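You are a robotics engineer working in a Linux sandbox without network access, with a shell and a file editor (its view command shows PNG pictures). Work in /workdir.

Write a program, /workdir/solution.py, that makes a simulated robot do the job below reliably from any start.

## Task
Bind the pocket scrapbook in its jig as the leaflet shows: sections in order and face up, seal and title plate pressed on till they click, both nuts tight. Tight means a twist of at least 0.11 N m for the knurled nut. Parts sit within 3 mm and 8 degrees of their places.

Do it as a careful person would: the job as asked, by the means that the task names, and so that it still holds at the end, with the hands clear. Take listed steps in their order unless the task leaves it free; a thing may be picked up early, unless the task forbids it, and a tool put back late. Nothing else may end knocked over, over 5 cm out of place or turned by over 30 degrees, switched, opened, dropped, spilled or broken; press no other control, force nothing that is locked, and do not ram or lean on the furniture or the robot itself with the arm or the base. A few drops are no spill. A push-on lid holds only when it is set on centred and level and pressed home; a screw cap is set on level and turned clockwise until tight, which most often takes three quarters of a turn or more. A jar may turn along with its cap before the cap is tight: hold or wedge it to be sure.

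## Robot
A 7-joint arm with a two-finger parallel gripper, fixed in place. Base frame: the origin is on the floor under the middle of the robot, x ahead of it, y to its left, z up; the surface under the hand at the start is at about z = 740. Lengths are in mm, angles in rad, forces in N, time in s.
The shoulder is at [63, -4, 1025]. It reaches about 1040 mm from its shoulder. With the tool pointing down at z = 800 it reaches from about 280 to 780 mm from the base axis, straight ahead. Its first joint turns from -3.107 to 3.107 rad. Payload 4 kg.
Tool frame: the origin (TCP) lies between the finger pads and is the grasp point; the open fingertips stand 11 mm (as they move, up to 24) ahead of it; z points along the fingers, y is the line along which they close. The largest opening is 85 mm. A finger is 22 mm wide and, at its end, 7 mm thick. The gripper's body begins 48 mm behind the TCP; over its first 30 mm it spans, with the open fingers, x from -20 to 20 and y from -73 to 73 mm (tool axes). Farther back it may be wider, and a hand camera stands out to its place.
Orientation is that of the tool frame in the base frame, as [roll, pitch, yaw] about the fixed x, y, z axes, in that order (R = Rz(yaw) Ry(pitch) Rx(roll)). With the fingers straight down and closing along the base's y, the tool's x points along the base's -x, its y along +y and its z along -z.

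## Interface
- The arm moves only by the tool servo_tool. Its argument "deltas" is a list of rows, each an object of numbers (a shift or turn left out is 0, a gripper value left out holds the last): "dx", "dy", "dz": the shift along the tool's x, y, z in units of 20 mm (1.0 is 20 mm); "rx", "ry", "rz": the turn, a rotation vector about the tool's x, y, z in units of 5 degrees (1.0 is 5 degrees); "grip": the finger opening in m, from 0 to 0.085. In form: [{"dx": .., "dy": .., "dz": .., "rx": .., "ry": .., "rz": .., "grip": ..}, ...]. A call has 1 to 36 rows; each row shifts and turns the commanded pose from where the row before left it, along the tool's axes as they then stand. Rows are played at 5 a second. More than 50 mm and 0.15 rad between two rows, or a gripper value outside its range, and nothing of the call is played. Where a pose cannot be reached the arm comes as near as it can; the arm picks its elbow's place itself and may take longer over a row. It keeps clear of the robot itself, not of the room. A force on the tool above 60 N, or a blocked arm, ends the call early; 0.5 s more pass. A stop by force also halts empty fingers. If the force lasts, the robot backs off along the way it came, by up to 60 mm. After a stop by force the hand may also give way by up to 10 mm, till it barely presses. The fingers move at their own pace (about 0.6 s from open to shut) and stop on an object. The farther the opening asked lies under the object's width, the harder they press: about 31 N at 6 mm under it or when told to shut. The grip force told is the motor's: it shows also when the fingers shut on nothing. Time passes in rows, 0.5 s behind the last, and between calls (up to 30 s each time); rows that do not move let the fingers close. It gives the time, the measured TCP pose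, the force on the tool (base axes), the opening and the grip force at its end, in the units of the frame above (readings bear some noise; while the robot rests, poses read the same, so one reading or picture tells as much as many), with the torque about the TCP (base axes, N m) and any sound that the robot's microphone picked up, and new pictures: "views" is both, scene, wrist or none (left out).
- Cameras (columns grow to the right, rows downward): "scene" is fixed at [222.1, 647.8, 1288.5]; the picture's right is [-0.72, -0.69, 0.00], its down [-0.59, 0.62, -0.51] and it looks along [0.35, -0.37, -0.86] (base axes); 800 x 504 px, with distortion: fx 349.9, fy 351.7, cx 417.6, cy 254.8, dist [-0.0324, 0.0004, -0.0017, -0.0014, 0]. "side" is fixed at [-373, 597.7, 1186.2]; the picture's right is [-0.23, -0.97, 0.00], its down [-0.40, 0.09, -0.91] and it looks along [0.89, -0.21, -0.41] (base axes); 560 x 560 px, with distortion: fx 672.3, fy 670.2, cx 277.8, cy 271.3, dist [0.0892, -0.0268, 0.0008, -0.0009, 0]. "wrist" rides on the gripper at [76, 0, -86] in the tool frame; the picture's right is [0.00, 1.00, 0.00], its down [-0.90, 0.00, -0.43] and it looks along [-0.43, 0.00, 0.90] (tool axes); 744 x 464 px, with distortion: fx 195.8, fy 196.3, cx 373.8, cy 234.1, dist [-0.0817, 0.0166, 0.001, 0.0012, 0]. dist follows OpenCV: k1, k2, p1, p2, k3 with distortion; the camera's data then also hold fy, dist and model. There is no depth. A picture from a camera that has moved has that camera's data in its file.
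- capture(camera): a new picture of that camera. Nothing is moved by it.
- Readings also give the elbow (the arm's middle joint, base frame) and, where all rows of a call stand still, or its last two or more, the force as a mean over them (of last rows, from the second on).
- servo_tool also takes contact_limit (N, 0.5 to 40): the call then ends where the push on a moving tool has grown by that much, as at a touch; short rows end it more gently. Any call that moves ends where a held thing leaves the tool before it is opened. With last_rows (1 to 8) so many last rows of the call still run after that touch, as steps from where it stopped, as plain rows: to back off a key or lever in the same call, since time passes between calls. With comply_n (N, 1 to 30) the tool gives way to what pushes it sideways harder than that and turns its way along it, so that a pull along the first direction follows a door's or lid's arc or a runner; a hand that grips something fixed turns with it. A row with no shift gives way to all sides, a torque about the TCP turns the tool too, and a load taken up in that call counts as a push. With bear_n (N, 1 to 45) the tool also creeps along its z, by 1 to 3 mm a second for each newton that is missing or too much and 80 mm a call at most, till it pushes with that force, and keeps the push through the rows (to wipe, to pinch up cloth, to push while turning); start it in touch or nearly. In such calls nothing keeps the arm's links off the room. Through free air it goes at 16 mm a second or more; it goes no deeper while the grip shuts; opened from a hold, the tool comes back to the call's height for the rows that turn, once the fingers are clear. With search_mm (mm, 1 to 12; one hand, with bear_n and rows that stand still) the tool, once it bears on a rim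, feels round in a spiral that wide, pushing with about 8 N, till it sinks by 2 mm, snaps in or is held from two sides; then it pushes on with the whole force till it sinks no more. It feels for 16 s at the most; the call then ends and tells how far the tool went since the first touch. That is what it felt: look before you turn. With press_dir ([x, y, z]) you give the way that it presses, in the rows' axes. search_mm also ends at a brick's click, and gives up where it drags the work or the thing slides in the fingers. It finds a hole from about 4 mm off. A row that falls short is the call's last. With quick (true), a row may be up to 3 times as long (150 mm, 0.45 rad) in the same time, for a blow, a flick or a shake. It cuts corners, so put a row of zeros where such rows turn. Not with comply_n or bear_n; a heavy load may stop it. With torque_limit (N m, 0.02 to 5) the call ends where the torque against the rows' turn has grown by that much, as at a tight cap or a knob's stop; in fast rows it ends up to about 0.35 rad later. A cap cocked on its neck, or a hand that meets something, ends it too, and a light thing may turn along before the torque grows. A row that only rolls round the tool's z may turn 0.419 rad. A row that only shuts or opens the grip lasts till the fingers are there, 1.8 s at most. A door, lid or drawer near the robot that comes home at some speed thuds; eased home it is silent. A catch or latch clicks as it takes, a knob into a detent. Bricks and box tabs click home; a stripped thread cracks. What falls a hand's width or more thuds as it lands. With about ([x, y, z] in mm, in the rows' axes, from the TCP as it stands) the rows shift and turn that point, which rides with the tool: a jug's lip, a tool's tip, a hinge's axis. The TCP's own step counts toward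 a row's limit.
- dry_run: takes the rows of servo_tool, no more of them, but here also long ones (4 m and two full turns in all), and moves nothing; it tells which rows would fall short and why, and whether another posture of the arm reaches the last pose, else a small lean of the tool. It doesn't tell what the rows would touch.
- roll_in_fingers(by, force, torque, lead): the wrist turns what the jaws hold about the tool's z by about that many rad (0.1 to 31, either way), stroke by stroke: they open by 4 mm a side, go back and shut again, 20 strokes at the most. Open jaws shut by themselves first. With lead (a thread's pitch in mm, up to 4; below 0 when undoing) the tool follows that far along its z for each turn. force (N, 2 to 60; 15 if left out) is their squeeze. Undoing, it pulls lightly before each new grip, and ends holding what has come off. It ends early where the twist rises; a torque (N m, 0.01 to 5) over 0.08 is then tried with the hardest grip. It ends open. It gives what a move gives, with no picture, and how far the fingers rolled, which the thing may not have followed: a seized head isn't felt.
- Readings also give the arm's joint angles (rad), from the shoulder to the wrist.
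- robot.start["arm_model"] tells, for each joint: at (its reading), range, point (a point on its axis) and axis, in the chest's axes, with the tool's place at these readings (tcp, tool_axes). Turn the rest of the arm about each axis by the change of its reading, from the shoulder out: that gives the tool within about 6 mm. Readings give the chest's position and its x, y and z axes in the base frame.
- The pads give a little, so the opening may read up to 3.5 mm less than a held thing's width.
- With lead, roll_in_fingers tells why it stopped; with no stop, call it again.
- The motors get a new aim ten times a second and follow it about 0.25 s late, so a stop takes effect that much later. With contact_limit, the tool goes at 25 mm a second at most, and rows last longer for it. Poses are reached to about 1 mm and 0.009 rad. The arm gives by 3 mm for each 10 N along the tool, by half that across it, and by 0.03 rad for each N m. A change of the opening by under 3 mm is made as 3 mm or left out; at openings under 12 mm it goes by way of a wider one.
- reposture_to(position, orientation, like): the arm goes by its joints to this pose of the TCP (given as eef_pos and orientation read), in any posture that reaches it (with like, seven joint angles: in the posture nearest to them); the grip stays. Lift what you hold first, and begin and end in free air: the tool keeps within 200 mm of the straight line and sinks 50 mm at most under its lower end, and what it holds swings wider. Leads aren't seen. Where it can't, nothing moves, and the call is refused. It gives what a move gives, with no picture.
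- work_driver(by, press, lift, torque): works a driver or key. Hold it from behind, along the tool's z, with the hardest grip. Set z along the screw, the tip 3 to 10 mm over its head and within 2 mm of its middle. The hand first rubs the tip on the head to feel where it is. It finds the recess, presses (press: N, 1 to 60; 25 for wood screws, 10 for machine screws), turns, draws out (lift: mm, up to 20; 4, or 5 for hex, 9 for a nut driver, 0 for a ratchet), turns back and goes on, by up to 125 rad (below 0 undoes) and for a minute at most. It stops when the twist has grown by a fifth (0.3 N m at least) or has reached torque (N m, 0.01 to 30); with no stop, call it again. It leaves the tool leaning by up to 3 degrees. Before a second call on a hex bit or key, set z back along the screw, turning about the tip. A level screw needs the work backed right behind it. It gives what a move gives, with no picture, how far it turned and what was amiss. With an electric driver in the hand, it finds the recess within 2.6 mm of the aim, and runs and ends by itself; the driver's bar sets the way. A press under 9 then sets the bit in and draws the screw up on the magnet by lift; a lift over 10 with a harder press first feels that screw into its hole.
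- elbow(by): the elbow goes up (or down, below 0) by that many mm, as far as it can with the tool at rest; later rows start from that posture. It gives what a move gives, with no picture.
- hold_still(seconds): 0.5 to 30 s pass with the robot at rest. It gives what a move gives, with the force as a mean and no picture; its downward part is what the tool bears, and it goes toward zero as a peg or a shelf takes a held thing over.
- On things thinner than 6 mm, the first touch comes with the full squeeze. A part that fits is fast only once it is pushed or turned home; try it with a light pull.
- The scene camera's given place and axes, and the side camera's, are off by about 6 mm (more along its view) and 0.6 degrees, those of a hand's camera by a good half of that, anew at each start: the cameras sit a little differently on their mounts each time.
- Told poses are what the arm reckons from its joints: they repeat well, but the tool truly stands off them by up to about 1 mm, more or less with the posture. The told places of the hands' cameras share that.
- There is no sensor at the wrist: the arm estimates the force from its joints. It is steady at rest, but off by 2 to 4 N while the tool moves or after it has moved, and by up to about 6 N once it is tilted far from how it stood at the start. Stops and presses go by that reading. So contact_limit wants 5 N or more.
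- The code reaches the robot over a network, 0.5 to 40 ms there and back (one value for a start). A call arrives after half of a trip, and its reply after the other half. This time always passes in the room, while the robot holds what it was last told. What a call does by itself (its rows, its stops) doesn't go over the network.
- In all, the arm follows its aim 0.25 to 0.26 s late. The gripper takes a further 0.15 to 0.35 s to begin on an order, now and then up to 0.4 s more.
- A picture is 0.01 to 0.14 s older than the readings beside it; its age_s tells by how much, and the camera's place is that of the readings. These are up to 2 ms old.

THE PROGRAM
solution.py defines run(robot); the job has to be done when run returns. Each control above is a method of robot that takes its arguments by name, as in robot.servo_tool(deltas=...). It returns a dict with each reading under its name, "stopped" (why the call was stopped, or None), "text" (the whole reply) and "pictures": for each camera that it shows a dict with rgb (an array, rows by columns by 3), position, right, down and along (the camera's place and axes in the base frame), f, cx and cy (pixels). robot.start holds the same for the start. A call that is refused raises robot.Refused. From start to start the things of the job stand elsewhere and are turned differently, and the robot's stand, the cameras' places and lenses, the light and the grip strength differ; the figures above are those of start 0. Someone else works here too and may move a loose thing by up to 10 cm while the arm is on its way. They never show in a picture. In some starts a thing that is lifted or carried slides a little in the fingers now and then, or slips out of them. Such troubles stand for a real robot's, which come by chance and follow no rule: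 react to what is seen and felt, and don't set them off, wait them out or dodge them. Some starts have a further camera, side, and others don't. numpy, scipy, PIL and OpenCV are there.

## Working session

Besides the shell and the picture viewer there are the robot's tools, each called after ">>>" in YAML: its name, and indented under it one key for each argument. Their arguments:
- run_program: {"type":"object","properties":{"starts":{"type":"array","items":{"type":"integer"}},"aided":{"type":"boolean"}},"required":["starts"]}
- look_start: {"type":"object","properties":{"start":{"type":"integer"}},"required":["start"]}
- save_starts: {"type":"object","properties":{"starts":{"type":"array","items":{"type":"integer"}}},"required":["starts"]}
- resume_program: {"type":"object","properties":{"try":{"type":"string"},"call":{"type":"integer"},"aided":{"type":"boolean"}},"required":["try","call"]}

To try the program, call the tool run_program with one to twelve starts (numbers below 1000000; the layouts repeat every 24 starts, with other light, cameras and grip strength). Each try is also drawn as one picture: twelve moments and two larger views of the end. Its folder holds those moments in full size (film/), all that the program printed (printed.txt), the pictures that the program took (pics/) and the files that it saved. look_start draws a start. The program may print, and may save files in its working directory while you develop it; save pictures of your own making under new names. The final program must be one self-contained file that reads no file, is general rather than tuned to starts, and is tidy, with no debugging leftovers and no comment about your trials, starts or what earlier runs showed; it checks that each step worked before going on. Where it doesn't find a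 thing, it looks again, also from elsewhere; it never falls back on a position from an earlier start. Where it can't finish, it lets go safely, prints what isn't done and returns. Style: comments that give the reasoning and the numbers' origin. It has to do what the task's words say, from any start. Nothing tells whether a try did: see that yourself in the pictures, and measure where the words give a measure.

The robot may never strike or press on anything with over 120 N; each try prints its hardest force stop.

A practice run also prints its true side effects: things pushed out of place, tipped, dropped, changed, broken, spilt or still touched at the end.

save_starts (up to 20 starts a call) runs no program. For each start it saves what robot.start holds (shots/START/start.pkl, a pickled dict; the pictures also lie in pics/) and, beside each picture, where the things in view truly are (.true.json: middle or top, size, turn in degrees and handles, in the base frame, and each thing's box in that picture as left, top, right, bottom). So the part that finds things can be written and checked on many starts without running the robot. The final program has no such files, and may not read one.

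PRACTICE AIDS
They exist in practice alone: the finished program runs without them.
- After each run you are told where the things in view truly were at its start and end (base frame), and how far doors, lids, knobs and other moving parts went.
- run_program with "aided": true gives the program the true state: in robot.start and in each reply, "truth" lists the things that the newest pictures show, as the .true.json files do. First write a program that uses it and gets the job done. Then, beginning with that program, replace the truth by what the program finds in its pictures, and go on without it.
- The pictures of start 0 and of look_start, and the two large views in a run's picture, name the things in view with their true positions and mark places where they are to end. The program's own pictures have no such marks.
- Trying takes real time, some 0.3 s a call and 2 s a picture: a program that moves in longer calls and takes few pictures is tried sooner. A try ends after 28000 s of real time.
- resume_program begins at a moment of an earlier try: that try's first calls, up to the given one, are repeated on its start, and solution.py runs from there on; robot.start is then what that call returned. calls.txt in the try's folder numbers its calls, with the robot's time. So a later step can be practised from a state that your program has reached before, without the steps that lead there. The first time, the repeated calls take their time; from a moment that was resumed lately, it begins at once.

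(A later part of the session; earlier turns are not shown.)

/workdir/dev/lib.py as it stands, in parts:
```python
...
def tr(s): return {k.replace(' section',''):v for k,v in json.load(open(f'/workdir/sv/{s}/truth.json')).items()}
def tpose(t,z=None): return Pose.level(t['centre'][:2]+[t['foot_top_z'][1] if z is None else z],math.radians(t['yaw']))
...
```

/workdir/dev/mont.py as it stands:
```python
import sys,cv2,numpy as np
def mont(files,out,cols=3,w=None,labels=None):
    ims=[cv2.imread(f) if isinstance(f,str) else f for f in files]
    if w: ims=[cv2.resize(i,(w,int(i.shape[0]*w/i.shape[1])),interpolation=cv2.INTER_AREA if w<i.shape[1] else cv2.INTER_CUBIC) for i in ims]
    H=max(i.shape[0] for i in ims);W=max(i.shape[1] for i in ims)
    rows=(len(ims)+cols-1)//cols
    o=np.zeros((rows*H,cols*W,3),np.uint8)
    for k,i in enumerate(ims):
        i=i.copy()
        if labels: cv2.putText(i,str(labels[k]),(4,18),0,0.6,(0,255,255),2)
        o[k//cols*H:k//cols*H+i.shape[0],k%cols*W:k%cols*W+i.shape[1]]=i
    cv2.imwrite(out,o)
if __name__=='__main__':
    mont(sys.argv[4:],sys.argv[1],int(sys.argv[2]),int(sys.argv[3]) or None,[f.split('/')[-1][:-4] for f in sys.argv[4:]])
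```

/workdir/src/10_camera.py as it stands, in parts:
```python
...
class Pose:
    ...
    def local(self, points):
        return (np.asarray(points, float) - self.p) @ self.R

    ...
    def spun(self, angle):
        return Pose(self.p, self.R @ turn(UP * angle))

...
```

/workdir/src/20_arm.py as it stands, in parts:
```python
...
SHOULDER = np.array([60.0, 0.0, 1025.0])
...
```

```bash
cd /workdir; sed -n 1,290p src/60_job*
```

```text
# ---------------------------------------------------------------- the job

OVER_POSTS = JIG_TOP + POST_HEIGHT + 14  # the height at which the empty fingers cross the table
CARRY_HEIGHT = JIG_TOP + BRACKET_HEIGHT + 7  # only the book stands higher, and a part that slips out falls flat
# Places for the TCP in the jig's frame. From 150 mm up the camera shows 300 mm to either side, and from 110 mm
# before the TCP to 185 mm behind it.
RACK_LOOKOUTS = [(-215, -120, 150), (-215, 10, 150), (215, 10, 150), (215, -120, 150)]
LOOKOUTS = [(0, -130, 150), (0, 50, 150), (-270, 50, 160), (-290, -130, 160), (250, -130, 150), (250, 50, 150),
            (0, -60, 230), (-300, -40, 230)]
FIRST_LOOK = {BACK: (-215, -120, 0), PLATE: (0, -130, 0), SEAL: (0, -130, 0)}  # where the kit lays them out
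# Sideways shifts (mm) for further tries at a seat, a little under the 1.3 mm that the posts' cones take up.
NUDGES = [(0, 0, 0), (0, 0, 0), (1.1, 0, 0), (-1.1, 0, 0), (0, 1.1, 0), (0, -1.1, 0)]
NUT_TORQUE = 0.17  # N m; half as much again as tight
NUT_PITCH, NUT_ENTRY = 1.0, 4.0  # mm a turn, and how far a nut drops over the cone before its thread takes


class Job:
    def __init__(self, robot):
        self.arm = Arm(robot)
        self.book = self.stock = None
        self.grasp = self.held = None  # the grasp in use, and the held part's pose in the tool frame
        self.track = None  # what was known of the held part
        self.spin = 0.0  # of its seat
        self.failed = []  # tool poses at which the part in work couldn't be taken
        self.book_views = []

    # ------------------------------------------------------------ getting about

    def travel(self, goal, **options):
        """With empty fingers: up, across above the posts, and down."""
        tips = box_corners((-FINGER_HALF, FINGER_HALF), (-45, 45), (fingertip(0),))
        corners = [pose.shifted(max(OVER_POSTS - pose(tips)[:, 2].min(), 0) * UP) for pose in (self.arm.aim, goal)]
        self.arm.move(*corners, goal, **options)

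    def lowest(self, tool):
        """The least height of the TCP at which the hand and its load pass this place."""
        points = tool(np.vstack([hand_points(round(self.arm.opening)), self.held(self.grasp.part.underside())]))
        floor = np.maximum(self.book.height_at(points, 4) + 5, CARRY_HEIGHT)
        return tool.p[2] + (floor - points[:, 2]).max()

    def low_way(self, start, goals):
        """The corners of the lowest way through the goals, which rises and falls in steps."""
        corners = [start.at_height(self.lowest(start))]
        for goal in goals:
            poses = [corners[-1]] + between(corners[-1], goal, 4.0)
            for before, after in zip(poses, poses[1:]):
                old, new = corners[-1].p[2], self.lowest(after)
                if abs(new - old) > 2:
                    corners += [(before if new > old else after).at_height(z) for z in (old, new)]
            corners.append(goal.at_height(corners[-1].p[2]))
        return corners

    def carry(self, goal):
        """Takes the held part to the goal low over the table, and rather round the book's foot than over it."""
        start, book = self.arm.aim, self.book.pose
        left, right = (Pose(book((x, -135, 0)), goal.R) for x in (-105, 105))
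        ways = [self.low_way(start, [*detour, goal]) for detour in ([], [left], [right], [left, right], [right, left])]

        def cost(way):
            low = min(pose.p[2] for pose in way)
            return sum(level_gap(a.p, b.p) * (1 + a.p[2] - low) for a, b in zip(way, way[1:]))

        # The arm cuts a corner unless it rests there.
        self.arm.move(*(pose for pose in min(ways, key=cost) for _ in range(2)), goal, step=25)

    def look_from(self, place):
        layout = self.stock.layout if self.stock else self.book.pose
        self.travel(Pose(layout(place), downward(layout.yaw + math.pi / 2)), grip=0)
        return self.arm.look()

    def look_closely(self, point):
        """A picture from 170 mm up with the camera a little beyond the point, so that the fingers hide nothing."""
        x, y, z = self.stock.layout.local(point)
        return self.look_from((np.clip(x, -330, 300), min(y - 70, 70), max(z, 0) + 100))

    # ------------------------------------------------------------ finding the jig

    def unwind(self):
        """Near the last joint's end a pose doesn't tell on which side of it the hand stands."""
        angle = self.arm.reply["joint angles"][6]
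        excess = angle - np.clip(angle, -2.4, 2.4)
        start = self.arm.aim
        self.arm.play([start.nudged(np.r_[0, 0, 0, -excess * share * UP]) for share in np.linspace(0, 1, 8)], grip=0)

    def jig_guesses(self, views):
        """Likely poses of the jig, best first. Its y points away from the robot, as the leaflet shows it."""
        fits = []
        for view in views:
            plan = Plan(view, at_height(view.camera.p, JIG_TOP + BRACKET_HEIGHT), 650, 2.0)
            flat = JIG_BRACKETS + JIG_PLATE
            fits += [(plan.score(flat, pose), pose) for pose in plan.matches(flat, half_turn(4), 0.3, 40, 3)]
        poses = [Pose.level(at_height(pose.p, JIG_TOP), pose.yaw) for _, pose in sorted(fits, key=lambda f: -f[0])]
        return [pose.spun(math.pi * (pose.local(SHOULDER)[1] > 0)) for pose in poses
                if 300 < level_gap(pose.p, SHOULDER) < REACH]

    def find_jig(self):
        arm = self.arm
        pictures = arm.robot.start["pictures"]
        views = [View(pictures["scene"]), arm.look()]
        self.unwind()
        home = arm.aim
        for roll in (None, 0.0, 1.6, -1.6):
            if roll is not None:
                self.travel(Pose(home.p, downward(bearing(home.p - SHOULDER) + roll)))
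                views = [arm.look()]
            for guess in self.jig_guesses(views)[:2]:
                self.book = Book(guess)
                high = self.look_from((0, -60, 200))
                for pose in self.jig_guesses([high])[:1]:
                    if self.calibrate(pose, high):
                        self.stock = Stock(self.book, table_colour(high, self.book.pose))
                        return
        raise Setback("the jig is not in sight")

    def calibrate(self, guess, high):
        """Pictures of the jig from several sides and heights give both its pose and the camera's true mount."""
        fit = Fit([high], jig_shape, guess, (10, 10, 15, 0.002, 0.002, 0.1), (8, 5, 3, 2, 1.5))
        if fit.support < 0.5:
            return False
        away, views = bearing(guess.p - SHOULDER), [high]
        for degrees, height in ((90, 105), (30, 105), (-30, 105), (-90, 105), (-90, 40), (30, 40)):
            self.travel(Pose(guess.p + height * UP, downward(away + math.radians(degrees))), grip=70 * (height < 50))
            views.append(self.arm.look())
        fit = Fit(views, jig_shape, guess, (10, 10, 0.1, 0.002, 0.002, 0.1), (12, 8, 5, 3, 2, 1.5), np.zeros(6))
        if fit.support < 0.5:
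            return False
        self.arm.mount, self.book_views = fit.mount, views[-2:]
        self.book.stand_at(fit.pose)
        return True

    # ------------------------------------------------------------ finding parts

    def rests(self, part):
        """The heights that a part may lie on."""
        rests = [TABLE, RAILS] if part is not BACK else [TABLE + 1, RAILS, RAILS + 10]  # it may lie aslant
        if part in self.stock.last_seen and level_gap(self.stock.last_seen[part].p, self.book.pose.p) < 130:
            rests += list(np.arange(JIG_TOP + self.book.top, JIG_TOP - 5, -12))
        return rests

    def survey_boards(self):
        """Sees every board, and each once from close by, before the first is named."""
        stock = self.stock
        for place in RACK_LOOKOUTS:
            view = self.look_from(place)
            stock.note(view, BOARDS[0], view.camera.p, 260, [RAILS])
            stock.bare += bare_places(view, stock.layout, stock.table, 64)
        for track in sorted(stock.named(BOARDS[0]).values(), key=lambda track: -stock.layout.local(track.pose.p)[0]):
            if track not in stock.note(self.look_closely(track.pose.p), BOARDS[0], track.pose.p, 130, [RAILS]):
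                track.strikes += 1

    def find(self, part):
        """The part's track. If there is none, looks round where it was last, then all over the table."""
        stock = self.stock
        if part in stock.last_seen and not stock.likeliest(part):
            near = stock.last_seen[part].p
            stock.note(self.look_closely(near), part, near, 170, self.rests(part))
        start = stock.last_seen[part].p if part in stock.last_seen else stock.layout(FIRST_LOOK.get(part, (0, 50, 0)))
        for place in sorted(LOOKOUTS, key=lambda place: level_gap(stock.layout(place), start) + 3 * place[2]):
            if stock.likeliest(part):
                break
            view = self.look_from(place)
            stock.note(view, part, view.camera.p, 280, self.rests(part))
        track = stock.likeliest(part)
        if track is None:
            raise Setback(f"the {part.name} is not in sight")
        return track

    def measure(self, part, views, guess):
        """A part's full pose from two pictures. One that lies flat at a known height is held to that."""
        tilts = [0.12 if reach > 20 else 0.03 for reach in part.half[::-1]]  # a short side shows no tilt
        fit = part.fit(views, guess, (4, 4, 6, *tilts, 0.1), (7, 5, 3, 2, 1.5))
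        rest = min((TABLE, RACK_FLOOR, RAILS), key=lambda rest: abs(fit.pose.p[2] - part.thick - rest))
        if abs(fit.pose.p[2] - part.thick - rest) < 2 and fit.pose.tilt < (0.04 if part.half[1] > 20 else 0.1):
            fit = part.fit(views, Pose.level(at_height(fit.pose.p, rest + part.thick), fit.pose.yaw), FLAT)
        return fit

    # ------------------------------------------------------------ taking and setting down

    def close_in(self, part):
        """Comes to 30 mm over the part with a grasp for it. It is looked at anew, for it may have been moved."""
        arm, stock = self.arm, self.stock
        for _ in range(10):
            track = self.find(part)
            planned = track.pose
            grasp = choose_grasp(part, planned, stock, self.failed)
            if grasp is None:
                self.drag(part, track)
                continue
            self.travel(grasp.way_in(planned)[0], grip=grasp.opening)
            views = [arm.look()]
            if track not in stock.note(views[0], part, planned.p, 130, [planned.p[2] - part.thick]):
                stock.forget(part, track)
                stock.last_seen.setdefault(part, planned)
                continue
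            if stock.likeliest(part) is not track or not alike(track.pose, planned, 6, 0.12):
                continue
            arm.move(grasp.over(track.pose, 30))
            views.append(arm.look())
            fit = self.measure(part, views, track.pose)
            track.pose = fit.pose
            track.strikes += fit.quality < part.least
            if part in BOARDS:
                track.learn(*looks(views[1], fit.pose, stock.table))
            final = choose_grasp(part, fit.pose, stock, self.failed)
            if fit.quality >= part.least and stock.likeliest(part) is track and final:
                if not alike(final.over(fit.pose), grasp.over(fit.pose), 25, 0.3):
                    self.travel(final.way_in(fit.pose)[0])
                arm.move(final.over(fit.pose, 30), grip=final.opening)
                return track, final
        raise Setback(f"found no way to take the {part.name}")

    def take(self, part):
        arm = self.arm
        for _ in range(4):
            track, grasp = self.close_in(part)
            goal = grasp.over(track.pose)
            self.failed.append(goal)
            arm.settle(grasp.over(track.pose, part.thick + 8 - min(part.tips, 0) + part.stands), within=0.8)
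            if not arm.feel(goal, step=5) or np.linalg.norm(arm.pose.p - goal.p) < grasp.spare:
                arm.grip(grasp.width - 10)
                if grasp.width - 3.5 < arm.opening < part.width + 2:
                    break
                arm.grip(grasp.opening)
            arm.move(grasp.over(track.pose, 40), step=15)
        else:
            track.strikes += 1
            raise Setback(f"the fingers don't get round the {part.name}")
        self.failed.clear()
        self.grasp, self.held, self.track = grasp, arm.pose.inverse() @ track.pose, track
        self.held.p[1] = grasp.tool.inverse().p[1]  # the jaws centre it
        self.stock.forget(part, track)
        if part in BOARDS + [BACK] and track.pose.tilt < 0.02 and abs(track.pose.p[2] - part.thick - RAILS) < 1:
            self.stock.vacated.append(track.pose)
        arm.move(arm.aim.at_height(max(self.lowest(arm.aim), arm.aim.p[2] + 10)), step=10)
        self.check_hold()

    def holding(self):
        return self.grasp is not None and self.arm.opening > self.grasp.width - 6

    def check_hold(self):
        """Measures how the part sits in the fingers; it may have slid along them or turned between them."""
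        arm, part = self.arm, self.grasp.part
        if not self.holding():
            raise Setback(f"the {part.name} has left the fingers")
        along = np.abs(heading(self.grasp.side))
        sigma = np.r_[1 + 3 * along[:2], 1.0, 0.05 - 0.035 * along[:2], 0.03]
        if part.half[1] < 20:
            sigma[3:5] = 0.005
        fit = part.fit([arm.look()], arm.pose @ self.held, sigma, (8, 5, 3, 2, 1.5))
        if fit.support < 0.45:
            raise Setback(f"the {part.name} sits askew in the fingers")
        self.held = arm.pose.inverse() @ fit.pose
        return fit

    def tool_for(self, pose):
        return pose @ self.held.inverse()

    def let_go(self):
        opening, self.grasp = self.grasp.opening, None
        self.arm.grip(opening)

    def spare_place(self):
        """A free pose for the held part, from which an upright hand can take it to the book."""
        part, stock = self.grasp.part, self.stock
        taken = [pose.p for _, pose in stock.neighbours(part)]

        def first_usable(poses):
            for pose in sorted(poses, key=lambda pose: level_gap(pose.p, self.arm.pose.p)):
                tool = self.tool_for(pose)
                if in_reach(tool) and in_reach(tool.shifted(30 * UP)) and all(level_gap(pose.p, p) > 75 for p in taken):
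                    grasp = choose_grasp(part, pose.shifted(8 * unit(at_height(pose.p - SHOULDER, 0))), stock)
                    if grasp and grasp.cost == 0 and grasp.spin_for(self.book.seat(part)):
                        return pose
            return None

        rest = RAILS if part.half[1] > 40 else RACK_FLOOR  # the rails lie 36 mm either side of a board's middle
        spins = (0.0, math.pi) if len(part.spins) <= 2 else part.spins[::3]
        return (first_usable(slot.at_height(rest + part.thick).spun(spin) for slot in stock.vacated for spin in spins)
                or first_usable(Pose.level(at_height(point, TABLE + part.thick), stock.layout.yaw + spin)
                                for point in stock.bare for spin in spins))

    def set_aside(self):
        arm, part = self.arm, self.grasp.part
        pose = self.spare_place()
        if pose is None:
            raise Setback(f"found no free place for the {part.name}")
        tool = self.tool_for(pose)
        self.carry(tool.at_height(self.lowest(tool)))
```

```bash
cd /workdir; sed -n 290,560p src/60_job*; cat dev/log.py dev/build.sh
```

```text
        self.carry(tool.at_height(self.lowest(tool)))
        arm.feel(tool.shifted(-3 * UP), step=4)
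        self.let_go()
        self.stock.put(part, self.track, pose)
        arm.rise(30)

    def fetch(self, part):
        """Gets the part into an upright hand, and finds the turn of its seat that the wrist can reach."""
        for _ in range(3):
            if not self.grasp:
                self.take(part)
            seat = self.book.seat(part)
            spun = self.grasp.spin_for(seat)
            if spun and all(np.degrees(np.abs(stance(self.tool_for(spun))[1][:2]))
                            < (part.most_roll + 3, part.most_pitch + 4)):
                self.spin = spun.yaw - seat.yaw
                return
            self.set_aside()
        raise Setback(f"found no grip on the {part.name} that fits into the book")

    def drag(self, part, track):
        """Draws a part that no grasp gets at to where one does, by fingertips pressed on its face."""
        arm, stock, pose = self.arm, self.stock, track.pose
        opening = 20 if min(part.half) > 20 else 0
        for length, quarter in sorted(itertools.product((30, 60, 88), range(4)), key=lambda w: w[0] + 70 * (w[1] % 2)):
            direction = heading(pose.yaw + quarter * math.pi / 2)
            after = Pose.level(pose.p + length * direction, pose.yaw)
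            if overlap(after(part.underside()), stock, part) > 2 or not choose_grasp(part, after, stock):
                continue
            for share, degrees in itertools.product((0.0, 0.6), range(0, 51, 10)):
                point = pose(share * np.array([*part.half, 0]) * heading(quarter * math.pi / 2))
                R = downward(bearing(pose.p - SHOULDER)) @ turn((0, math.radians(degrees), 0))
                start = Pose(point - R @ (-FINGER_HALF * (degrees > 0), 0, fingertip(opening)), R)
                tools = [start.shifted(by) for by in (10 * UP, 40 * UP, 10 * UP + length * direction)]
                if (all(map(in_reach, [start] + tools)) and crowding(tools, opening, point, stock) < 20
                        and overlap(np.vstack([tool(hand_points(opening)) for tool in tools]), stock, part, 2) < 0):
                    self.travel(tools[1], grip=opening)
                    if arm.feel(start.shifted(-12 * UP), step=4):
                        arm.wipe(length * direction, 6.0)
                    arm.rise(30)
                    stock.forget(part, track)
                    stock.last_seen[part] = after
                    return
        track.strikes += 1
        stock.note(self.look_closely(pose.p), part, pose.p, 130, self.rests(part))

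    # ------------------------------------------------------------ building the book

    def approach(self):
        """Stops low beside the book, where the held part doesn't hide it, and measures where it stands now."""
        arm, book, part = self.arm, self.book, self.grasp.part
        for _ in range(3):
            tool = self.tool_for(book.seat(part).spun(self.spin))
            # From the right a part gets to its seat without crossing the posts.
            aside = max((tool.R[:, 1], -tool.R[:, 1]), key=lambda way: way @ book.pose.R @ (1, -0.5, 0))
            gates = [tool.shifted(mm * at_height(aside, 0) - 20 * tool.R[:, 0]) for mm in range(70, 131, 5)]
            gate = min((gate.at_height(self.lowest(gate)) for gate in gates), key=lambda gate: round(gate.p[2]))
            self.carry(gate)
            view = arm.look()
            view.blank((arm.pose @ self.held)(part.corners()))
            fit = book.fit([view], book.pose)
            if fit.support > 0.5 and alike(fit.pose, book.pose, 1.5, 0.02):
                self.book_views = [view] + self.book_views[-2:]
                book.stand_at(book.fit(self.book_views, book.pose).pose)
                return
            arm.move(gate.shifted(70 * UP))
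            self.book_views = [view, arm.look()]
            self.book_views[1].blank((arm.pose @ self.held)(part.corners()))
            self.refind_book()
        raise Setback("the book is not in sight")

    def refind_book(self):
        book, views = self.book, self.book_views
        fits = [book.fit(views, book.pose)]
        outline, height = (rectangle(book.layers[0].half), min(book.top, 50)) if book.layers else (JIG_BRACKETS, 0)
        for view in views:
            plan = Plan(view, at_height(book.pose.p, JIG_TOP + height), 200, 1.3)
            for pose in plan.matches(outline, book.pose.yaw + half_turn(3) - math.pi / 2, 0.25, 25, 5):
                fits.append(book.fit(views, pose.at_height(JIG_TOP)))
        book.stand_at(max(fits, key=lambda fit: fit.support * fit.shown).pose)

    def offer(self, height, nudge):
        """Holds the part this high over its seat, lined up with it; returns the tool's pose at the seat."""
        self.approach()
        seat = self.book.seat(self.grasp.part).shifted(self.book.pose.R @ nudge).spun(self.spin)
        tool = self.tool_for(seat).shifted(height * UP)
        self.carry(tool.at_height(max(tool.p[2] + 3, min(self.lowest(tool), tool.p[2] + 8))))
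        self.check_hold()
        self.arm.settle(self.tool_for(seat).shifted(height * UP))
        return self.tool_for(seat)

    def short_of(self, seated):
        return self.arm.pose.p[2] - seated.p[2]

    def view_book(self):
        """Lifts the open hand off the book and looks at it from two sides."""
        arm, book = self.arm, self.book
        arm.move(arm.aim.at_height(OVER_POSTS + 20), step=20)
        self.book_views = [arm.look()]
        arm.move(arm.aim.shifted(book.pose.R @ (-45, 0, 0) - 30 * arm.aim.R[:, 0]))
        self.book_views.append(arm.look())
        return self.book_views

    def lay_back_cover(self):
        arm, book = self.arm, self.book
        self.fetch(BACK)
        for nudge in NUDGES:
            seated = self.offer(BRACKET_HEIGHT + 3, 0.7 * np.array(nudge))
            arm.feel(seated.shifted(-3 * UP), step=2)
            if self.short_of(seated) < 2.8:
                break
            arm.rise(15)
        self.let_go()
        fit = BACK.fit(self.view_book(), book.seat(BACK), ASKEW)
        # On a bracket's top one side would lie 5 mm high, a tilt of 0.045 at the least.
        if fit.quality < BACK.least or not alike(fit.pose, book.seat(BACK), 2.5, 0.025):
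            self.stock.put(BACK, self.track, fit.pose)
            raise Setback("the back cover doesn't lie between the brackets")
        book.layers.append(BACK)
        book.stand_at(fit.pose)

    def slide_on(self, part):
        arm = self.arm
        self.fetch(part)
        free = POST_HEIGHT - self.book.top
        for nudge in NUDGES:
            seated = self.offer(free + 3, nudge)
            if not arm.feel(seated.shifted((free - 7) * UP), step=2):
                break
            arm.rise(12)
        else:
            raise Setback(f"the {part.name} doesn't go onto the posts")
        # The fingertips reach under the part, so it slides the last few mm by itself.
        tips = seated(hand_points(round(arm.opening)))[:, 2].min()
        arm.feel(seated.shifted(max(JIG_TOP + self.book.top + 1 - tips, 0) * UP), step=5)
        self.let_go()

    def thread(self, part):
        """Gets a board or the strip onto the posts and down."""
        book, track = self.book, None if self.grasp else self.find(part)
        seat = book.seat(part)
        # One that slipped out of the fingers on the posts is on them already.
        if track and level_gap(track.pose.p, seat.p) < 3 and abs(wrap(part.nearest(track.pose, seat).yaw - seat.yaw)) < 0.04:
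            self.stock.forget(part, track)
            self.travel(Pose(at_height(seat.p, OVER_POSTS + 20), downward(seat.yaw + math.pi / 2)), grip=70)
        else:
            self.slide_on(part)
        seat = book.seat(part)
        for _ in range(3):
            fit = part.fit(self.view_book(), seat, (2, 2, 5, 0.05, 0.1, 0.03), (8, 5, 3, 2, 1.5))
            if fit.support > 0.4 and alike(fit.pose, seat, 2.5, 0.05):
                book.layers.append(part)
                return
            self.push_down(book.pose((POSTS[0, 0] + 3, 0, book.top + part.thick)), [10])
        self.stock.last_seen[part] = seat
        raise Setback(f"the {part.name} doesn't lie flat in the book")

    def push_down(self, point, forces):
        """Presses on a point of the book with shut fingers, harder and harder until a click is heard."""
        arm = self.arm
        tool = Pose(point + fingertip(0) * UP, downward(self.book.pose.yaw + math.pi / 2))
        self.travel(tool.at_height(OVER_POSTS + fingertip(0)), grip=0)
        arm.feel(tool.shifted(-3 * UP), step=4)
        for force in forces:
            arm.bear(force)
            if arm.clicked:
                break
        arm.rise(15)

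    def press_on(self, part):
        arm = self.arm
        self.fetch(part)
        for nudge in NUDGES:
            seated = self.offer(6, nudge)
            arm.clicked = False
            arm.feel(seated.shifted(-3 * UP), step=2)
            for force in (12, 22, 30):
                if not arm.clicked:
                    arm.bear(force)
            if arm.clicked:
                break
            arm.rise(12)
        else:
            raise Setback(f"the {part.name} doesn't click")
        arm.bear(3)
        self.let_go()
        self.book.emblems.append(part)
        self.view_book()

    def screw_on(self):
        arm, book = self.arm, self.book
        self.fetch(NUT)
        free = POST_HEIGHT - book.top
        for nudge in NUDGES:
            seated = self.offer(free + 3, nudge)
            touched = arm.feel(seated.shifted((free - NUT_ENTRY - 2.5) * UP), step=2)
            if touched and self.short_of(seated) < free - NUT_ENTRY / 2:
                break
            arm.rise(12)
        else:
            raise Setback("the nut doesn't go onto its post")
        self.grasp, entered = None, arm.pose.p[2]
        arm.roll(by=9, lead=NUT_PITCH, torque=NUT_TORQUE)
        # The turning fingers sweep over the seal, whose top lies 4 mm over a tight nut's underside.
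        sunk, raised = entered - arm.pose.p[2], arm.pose.shifted((5.5 - NUT.tips) * UP)
        arm.move(raised)
        entered = arm.pose.p[2] + sunk
        for _ in range(4):
            arm.roll(by=15, lead=NUT_PITCH, torque=NUT_TORQUE)
            if arm.stopped:
                break
        if "torque asked" not in arm.stopped or entered - arm.pose.p[2] < 4:
            raise Setback("the nut isn't tight")
        book.nuts.append(POSTS[len(book.nuts)])
        self.view_book()

    # ------------------------------------------------------------ setbacks

    def recover(self):
        """After a setback: notes where a lost part went, lifts the hand clear, and sets down what it holds."""
        arm = self.arm
        if self.grasp and (not self.holding() or "left the tool" in arm.stopped):
            self.stock.last_seen[self.grasp.part] = arm.pose @ self.held
            self.grasp = None
        if self.grasp:
            arm.feel(arm.aim.at_height(max(self.lowest(arm.aim), arm.aim.p[2])), step=5)
            self.set_aside()
        else:
            arm.feel(arm.aim.at_height(max(OVER_POSTS + fingertip(0), arm.aim.p[2])), step=5)

    def attempt(self, step, *arguments):
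        for _ in range(8):
            try:
                step(*arguments)
                return True
            except Setback as setback:
                print("setback:", setback)
            for _ in range(3):
                try:
                    self.recover()
                    break
                except Setback as setback:
                    print("setback:", setback)
        return False


def run(robot):
    job = Job(robot)
    steps = [("finding the jig", job.find_jig), ("back cover", job.lay_back_cover),
             ("telling the sections apart", job.survey_boards),
             *((board.name, job.thread, board) for board in BOARDS),
             ("title plate", job.press_on, PLATE), ("seal", job.press_on, SEAL), ("brass strip", job.thread, STRIP),
             ("first nut", job.screw_on), ("second nut", job.screw_on)]
    while steps and job.attempt(*steps[0][1:]):
        steps.pop(0)
    job.attempt(job.arm.rise, 60)
    print("Not done: " + ", ".join(step[0] for step in steps) if steps else "The scrapbook is bound.")


# ---- dev logging
import json,os,sys,time,traceback
np.set_printoptions(precision=2,suppress=True,linewidth=200)
_n=[0]; _J=[None]; _L=open('log.txt','w')
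def log(*a):
    j=_J[0]; print(f"[{j.arm.reply['time_s']:.0f} c{j.arm.calls} v{_n[0]}]" if j else '',*a,file=_L,flush=True)
def save(view,tag,arm=None):
    f=f'v{_n[0]:03d}_{tag}'; _n[0]+=1
    cv2.imwrite(f+'.png',view.rgb[...,::-1].astype(np.uint8),[cv2.IMWRITE_PNG_COMPRESSION,1])
    R=view.told.R
    d=dict(position=view.told.p.tolist(),right=R[:,0].tolist(),down=R[:,1].tolist(),along=R[:,2].tolist(),f=view.focal[0],fy=view.focal[1],cx=view.middle[0],cy=view.middle[1],dist=view.dist.tolist(),opening=view.opening)
    d.update(eef=view.tool.p.tolist(),ori=Rotation.from_matrix(view.tool.R).as_euler('xyz').tolist(),mount=list(map(float,arm.mount)))
    json.dump(d,open(f+'.json','w')); view.name=f; return view
def P(p,ref=None):
    if ref is None and _J[0].book: ref=_J[0].stock.layout if _J[0].stock else _J[0].book.pose
    q=ref.inverse()@p if ref else p
    return f"({q.p[0]:.1f},{q.p[1]:.1f},{p.p[2]:.1f} y{math.degrees(q.yaw):.1f} t{math.degrees(q.tilt):.1f})"
def hook(cls,name,after=None,before=None):
    old=getattr(cls,name) if cls else globals()[name]
    def new(*a,**k):
        if before: before(*a,**k)
        r=old(*a,**k)
        if after: after(r,*a,**k)
        return r
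    if cls: setattr(cls,name,new)
    else: globals()[name]=new
Arm.calls=-1
def _read(r,self,reply):
    self.calls+=1
    if self.stopped and 'as much as was asked' not in self.stopped: log('STOP',self.stopped[:110],P(self.pose),reply['force'],self.opening)
    if 'heard' in reply.get('text',''): log('HEARD',[l for l in reply['text'].splitlines() if 'heard' in l],reply['force'])
hook(Arm,'read',_read)
def _look(r,self):
    self.calls+=1; f=sys._getframe(2); f=f.f_back if f.f_code.co_name=='look_from' else f
    save(r,f.f_code.co_name,self)
hook(Arm,'look',_look)
def _init(r,self,robot): _J[0]=self
hook(Job,'__init__',_init)
hook(Job,'calibrate',lambda r,self,*a:log('cal',r,self.book.pose.p,round(math.degrees(self.book.pose.yaw),2),self.arm.mount*[1,1,1,57.3,57.3,57.3]))
hook(Job,'attempt',before=lambda self,step,*a:log('==',step.__name__,*[getattr(x,'name',x) for x in a],f'cpu {time.process_time():.0f}'))
def _ci(r,self,part):
    t,g=r; log(' grasp',part.name,P(t.pose),'side',round(math.degrees(g.side)),'cost',g.cost,'lean',np.degrees(stance(g.tool)[1][:2]).round(),'roll',round(math.degrees(stance(g.over(t.pose))[0])),'doubt',round(t.doubt(part),1),'w',round(t.weight,2))
hook(Job,'close_in',_ci)
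_D=open('data.jsonl','w')
def rec(kind,view,part,pose,**k):
    print(json.dumps(dict(kind=kind,view=view.name,part=part.name,p=pose.p.tolist(),R=pose.R.tolist(),table=_J[0].stock.table.tolist(),**k)),file=_D,flush=True)
def _me(r,self,part,views,guess):
    log('  measure q',round(r.quality,2),P(r.pose),'from',P(guess))
    for v in views: rec('measure',v,part,r.pose,q=r.quality)
hook(Job,'measure',_me)
def _note(r,self,view,part,centre,half,rests):
    for t in r: rec('note',view,part,t.pose,q=t.quality)
    if part not in BOARDS: log('  note',part.name,[(P(t.pose),round(float(t.quality),2)) for t in r])
hook(Stock,'note',_note)
def _sb(r,self):
    for b in BOARDS:
        t=self.stock.likeliest(b)
        log('  ',b.name,*((P(t.pose),'q',round(t.quality,2),'doubt',round(t.doubt(b),1),'next',round(min(t.doubt(o) for o in BOARDS if o is not b),1),'rival',round(min(o.doubt(b) for o in self.stock.boards if o is not t),1)) if t else ('NONE',)))
    nm=self.stock.named(BOARDS[0]).values(); log('   tracks',len(self.stock.boards),'bare',len(self.stock.bare),'false',[(P(t.pose),round(float(t.quality),2),round(min(t.doubt(b) for b in BOARDS))) for t in self.stock.boards if t not in nm])
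hook(Job,'survey_boards',_sb)
def _ch(r,self):
    d=self.grasp.tool@self.held; log('  hold',d.p,np.degrees(turn_vector(d.R)),'sup',round(r.support,2),'op',self.arm.opening); rec('held',r.edges[0].view,self.grasp.part,r.pose,q=r.quality)
hook(Job,'check_hold',_ch)
def _sa(self,pose): log('  book',P(pose))
hook(Book,'stand_at',before=_sa)
def _feel(r,self,goal,**k):
    if r or sys._getframe(2).f_code.co_name not in('take','recover'): log('  feel',sys._getframe(2).f_code.co_name,r,'above goal',round(self.pose.p[2]-goal.p[2],1),'side',(self.pose.p-goal.p)[:2],'F',self.reply['force'])
hook(Arm,'feel',_feel)
hook(Arm,'bear',lambda r,self,force:log('  bear',force,round(self.pose.p[2],1),self.reply['force'],self.clicked))
hook(Arm,'roll',lambda r,self,**k:log('  roll',P(self.pose),[l for l in self.reply['text'].splitlines() if any(w in l for w in('rolled','stroke','stopped'))],[k for k in self.reply if 'roll' in k]))
hook(Job,'set_aside',lambda r,self:log(' set aside at',P(self.track.pose)))
hook(Job,'drag',before=lambda self,part,track:log(' DRAG',part.name,P(track.pose)))
hook(Arm,'wipe',lambda r,self,way,force:log('  wiped',way,P(self.pose),self.reply['force']))
hook(Arm,'grip',lambda r,self,opening:sys._getframe(2).f_code.co_name=='take' and log('  grip',round(opening),self.opening,self.reply['force']))
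hook(Job,'refind_book',lambda r,*a:log(' REFIND BOOK'))
hook(Job,'push_down',lambda r,*a:log(' PUSH DOWN'))
hook(Stock,'forget',lambda r,self,part,track:sys._getframe(2).f_code.co_name!='take' and log('  FORGET',part.name,P(track.pose)))
_oi=Setback.__init__
def _si(self,m): log('SETBACK',m); _oi(self,m)
Setback.__init__=_si
_run=run
def run(robot):
    try: _run(robot)
    except Exception: log(traceback.format_exc()); raise
    log('END',f'cpu {time.process_time():.0f}')
#!/bin/bash
# build.sh [extra files]: concatenates src/*.py (+extras) into solution.py
cd /workdir; cat src/*.py "$@" > solution.py; python -m py_compile solution.py && wc -l solution.py
```

```bash
cd /workdir; cat dev/lib.py dev/t40.py dev/t41.py dev/t45.py dev/t48.py; ls runs | tail -12
```

```text
import glob,json,sys,os,time
sys.path.insert(0,'/workdir/dev')
from mont import mont
for _f in sorted(glob.glob('/workdir/src/*.py')): exec(compile(open(_f).read(),_f,'exec'),globals())
np.set_printoptions(precision=2,suppress=True,linewidth=170)
def lv(f,mount=np.zeros(6)):
    d=json.load(open(f+'.json')); d['rgb']=cv2.imread(f+'.png')[...,::-1]
    tool=Pose(d['eef'],Rotation.from_euler('xyz',d['ori']).as_matrix()) if 'eef' in d else None
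    v=View(d,np.array(d['mount']) if mount is None else mount,tool,d.get('opening',0)); v.d=d; return v
def sv(s,k,mount=np.zeros(6)): return lv(f'/workdir/sv/{s}/v{k:02d}',mount)
def tr(s): return {k.replace(' section',''):v for k,v in json.load(open(f'/workdir/sv/{s}/truth.json')).items()}
def tpose(t,z=None): return Pose.level(t['centre'][:2]+[t['foot_top_z'][1] if z is None else z],math.radians(t['yaw']))
def draw(view,shape,pose,S=3,pad=15,size=None,edges=True):
    o=shape(pose.local(view.camera.p)); uv=view.project(pose(o.points)); f=uv.reshape(-1,2)
    H,W=view.rgb.shape[:2]
    lo=np.clip(f.min(0)-pad,0,[W-20,H-20]).astype(int); hi=np.clip(f.max(0)+pad,lo+20,[W,H]).astype(int)
    if size: S=min(size[0]/(hi-lo)[0],size[1]/(hi-lo)[1])
    im=cv2.resize(view.rgb[lo[1]:hi[1],lo[0]:hi[0],::-1].clip(0,255).astype(np.uint8),None,fx=S,fy=S,interpolation=cv2.INTER_CUBIC)
    if not edges: return im
    e=Edges(view,o,pose,1.5); err=np.full(len(uv),9.); err[e.found]=e.errors(pose)
    for p,er,vis in zip(uv,err,e.visible):
        for q in p[1::3]: cv2.circle(im,tuple((((q-lo+.5)*S-.5)*16).round().astype(int)),14,(255,128,0) if not vis else (0,255,0) if abs(er)<.7 else (0,0,255),-1,cv2.LINE_AA,4)
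    return im
from lib import *
def recs(run,kind=None,part=None):
    out=[]
    for l in open(f'/workdir/runs/{run}/data.jsonl'):
        d=json.loads(l)
        if (kind is None or d['kind']==kind) and (part is None or part in d['part']): out.append(d)
    return out
if __name__=='__main__':
    ims=[]
    for run,names in (('023_start4',('v174','v176','v201','v203')),('023_start0',('v181','v186'))):
        for d in recs(run,'held','nut'):
            if d['view'][:4] in names:
                v=lv(f'/workdir/runs/{run}/'+d['view'],None); p=Pose(d['p'],d['R'])
                c=v.project(p.p).round().astype(int)
                im=v.rgb[c[1]-40:c[1]+25,c[0]-25:c[0]+25,::-1].astype(np.uint8)
                im=cv2.resize(im,None,fx=8,fy=8,interpolation=cv2.INTER_CUBIC)
                for q in v.project(p(NUT.shape(p.local(v.camera.p)).points.reshape(-1,3)[::3])):
                    cv2.circle(im,tuple((((q-[c[0]-25,c[1]-40]+.5)*8-.5)).round().astype(int)),1,(0,0,255),-1)
                ims.append(im)
    cv2.imwrite('/workdir/view/a.png',np.vstack([np.hstack(ims[:3]),np.hstack(ims[3:6])]))
from t40 import *
import re
def views(run):
    return sorted(f[:-4] for f in glob.glob(f'/workdir/runs/{run}/v*.png'))
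def steps(run):
    out=[]
    for l in open(f'/workdir/runs/{run}/log.txt'):
        m=re.match(r'\[(\d+) c(\d+) v(\d+)\] == (\w+) (.*?) ?cpu',l)
        if m: out.append((int(m[3]),m[4],m[5]))
    return out
def calpose(run):
    for l in open(f'/workdir/runs/{run}/log.txt'):
        m=re.search(r'cal True \[(.*?)\] (\S+) \[(.*)\]',l)
        if m: return Pose.level([float(x) for x in m[1].split()],math.radians(float(m[2]))),m[3]
if __name__=='__main__':
  for s in map(int,sys.argv[1:]):
    run=f'023_start{s}'; lay,mt=calpose(run); print(run,lay.p,mt); t=tr(s%24); j=[v for k,v in t.items() if 'jig' in k][0]
    print('true jig',lay.local(tpose(j).p),j['yaw']-math.degrees(lay.yaw))
    st=steps(run); vs=views(run); names={b.name:b for b in BOARDS}
    book=Book(lay); book.layers=[BACK]; g=lay
    for (v0,kind,name),(v1,_,_) in zip(st,st[1:]):
        if name not in names: continue
        seg=vs[v0:v1]; gate=[f for f in seg if 'approach' in f]; vb=[f for f in seg if 'view_book' in f][-2:]
        def ff(fs,blank=False):
            V=[lv(f,None) for f in fs]
            f=book.fit(V,g); q=lay.inverse()@f.pose
            return f'{q.p[0]:5.1f},{q.p[1]:5.1f},{q.p[2]:5.1f} {math.degrees(q.yaw):5.1f} s{f.support:.2f}',f.pose
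        a=ff(gate[-1:])[0]; book.layers.append(names[name]); b,p=ff(vb)
        print(f'{name[:6]:6s} gate {a} | top {ff(vb[:1])[0]} | side {ff(vb[1:])[0]} | both {b}')
        g=Pose.level(at_height(p.p,JIG_TOP),p.yaw)
from t41 import *
def crop(run,k,pt,half=45,S=4):
    lay,_=calpose(run); f=views(run)[k]; v=lv(f,None); c=v.project(lay(pt)).round().astype(int)
    im=np.pad(v.rgb[...,::-1].astype(np.uint8),((200,200),(200,200),(0,0)))[c[1]+200-half:c[1]+200+half,c[0]+200-half:c[0]+200+half]
    im=cv2.resize(im,None,fx=S,fy=S,interpolation=cv2.INTER_CUBIC); cv2.putText(im,f.split('/')[-1],(3,14),0,0.5,(0,0,255)); return im
if __name__=='__main__':
    a=[crop('023_start4',k,(-110,-128,-10)) for k in (185,186,187)]
    b=[crop('023_start2',k,(35,-170,-5)) for k in (146,147,153)]
    cv2.imwrite('/workdir/view/a.png',np.vstack([np.hstack(a),np.hstack(b)]))
from t41 import *
P={p.name:p for p in BOARDS+[BACK,STRIP,PLATE,SEAL,NUT]}
for s in (0,4,7,1,2,29):
    run=f'023_start{s}'; R=recs(run,'measure'); notes=recs(run,'note'); seen=0
    for a,b in zip(R[::2],R[1::2]):
        part=P[a['part']]; old=Pose(a['p'],a['R'])
        if part is NUT and seen>5: continue
        seen+=part is NUT
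        V=[lv(f'/workdir/runs/{run}/'+d['view'],None) for d in (a,b)]
        t=time.time(); ss=part.sightings(V[0],old.p,60,[TABLE,RAILS] if part.small else [old.p[2]-part.thick],lambda *a:True)
        if not ss: print(s,a['view'][:4],part.name,'UNSEEN',round(a['q'],2)); continue
        g=part.nearest(min(ss,key=lambda f:level_gap(f.pose.p,old.p)).pose,old); f=part.locate(V,g)
        d=old.local(f.pose.p)
        if part.small or np.abs(d).max()>.4 or f.quality<a['q']-.05: print(s,a['view'][:4],part.name[:7],'sight z',g.p[2].round(1),'q',round(float(ss[0].quality),2),'| z',f.pose.p[2].round(1),'q',round(float(f.quality),2),'old',round(a['q'],2),d,round(math.degrees(wrap(f.pose.yaw-old.yaw)),1),f'{time.time()-t:.1f}s')
022_start30
022_start31
022_start32
022_start33
022_start34
022_start35
023_start0
023_start1
023_start2
023_start29
023_start4
023_start7
```

```bash
cd /workdir/dev; cat > t50.py <<'E'
from lib import *
for s in range(24):
    t=tr(s); j=tpose(t['binding jig'],758); 
    if j.local(SHOULDER)[1]>0: j=j.spun(math.pi)
    print(s,' '.join(f"{k[:5]}:{j.local(tpose(v).p)[:2].round().astype(int)}{v['foot_top_z']}" for k,v in t.items() if any(w in k for w in('nut','strip','plate','seal'))))
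print(tr(0).keys())
E
python t50.py
```

```text
0 brass:[-16 128][751.0, 754.0] bee s:[ -45 -121][751.0, 758.0] title:[  18 -115][751.0, 756.0]
1 brass:[ -3 126][751.0, 754.0] bee s:[ -19 -155][751.0, 758.0] title:[  44 -166][751.0, 756.0]
2 brass:[-33 121][751.0, 754.0] bee s:[ -29 -161][751.0, 758.0] title:[  34 -175][751.0, 756.0]
3 brass:[ -2 118][751.0, 754.0] bee s:[ -62 -153][751.0, 758.0] title:[  -2 -175][751.0, 756.0]
4 brass:[ 15 164][751.0, 754.0] bee s:[   2 -134][751.0, 758.0] title:[  65 -144][751.0, 756.0]
5 brass:[ 69 171][751.0, 754.0] bee s:[ -75 -158][751.0, 758.0] title:[ -11 -163][751.0, 756.0]
6 brass:[ -5 124][751.0, 754.0] bee s:[ -35 -178][751.0, 758.0] title:[  28 -162][751.0, 756.0]
7 brass:[ 30 128][751.0, 754.0] bee s:[ -21 -174][751.0, 758.0] title:[  43 -169][751.0, 756.0]
8 brass:[ -3 132][751.0, 754.0] bee s:[ -49 -153][751.0, 758.0] title:[  14 -142][751.0, 756.0]
9 brass:[ -5 157][751.0, 754.0] bee s:[   0 -122][751.0, 758.0] title:[  62 -140][751.0, 756.0]
10 brass:[ 26 159][751.0, 754.0] bee s:[ -46 -142][751.0, 758.0] title:[  17 -133][751.0, 756.0]
11 brass:[ 29 131][751.0, 754.0] bee s:[ -19 -155][751.0, 758.0] title:[  44 -169][751.0, 756.0]
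12 brass:[ 20 146][751.0, 754.0] bee s:[   6 -153][751.0, 758.0] title:[  68 -168][751.0, 756.0]
13 brass:[  4 122][751.0, 754.0] bee s:[  -8 -175][751.0, 758.0] title:[  55 -165][751.0, 756.0]
14 brass:[-34 119][751.0, 754.0] bee s:[ -19 -166][751.0, 758.0] title:[  44 -177][751.0, 756.0]
15 brass:[  6 137][751.0, 754.0] bee s:[ -30 -146][751.0, 758.0] title:[  29 -122][751.0, 756.0]
16 brass:[-21 119][751.0, 754.0] bee s:[ -67 -131][751.0, 758.0] title:[  -5 -147][751.0, 756.0]
17 brass:[ -2 127][751.0, 754.0] bee s:[ -29 -142][751.0, 758.0] title:[  33 -158][751.0, 756.0]
18 brass:[ -2 132][751.0, 754.0] bee s:[ -66 -123][751.0, 758.0] title:[  -3 -119][751.0, 756.0]
19 brass:[118 145][751.0, 754.0] bee s:[ -60 -124][751.0, 758.0] title:[   4 -128][751.0, 756.0]
20 brass:[ 55 145][751.0, 754.0] bee s:[ -66 -145][751.0, 758.0] title:[  -4 -127][751.0, 756.0]
21 brass:[ 19 151][751.0, 754.0] bee s:[ -13 -119][751.0, 758.0] title:[  51 -117][751.0, 756.0]
22 brass:[ 36 108][751.0, 754.0] bee s:[ -31 -115][751.0, 758.0] title:[  31 -130][751.0, 756.0]
23 brass:[-11 131][751.0, 754.0] bee s:[  -1 -167][751.0, 758.0] title:[  62 -171][751.0, 756.0]
dict_keys(['binding jig', 'back cover', 'road map', 'marbled', 'ledger', 'bus ticket', 'postage', 'music', 'blue patterned', 'moth', 'dictionary', 'shell', 'front cover', 'brass spine strip', 'bee seal medallion', 'title plate'])
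```

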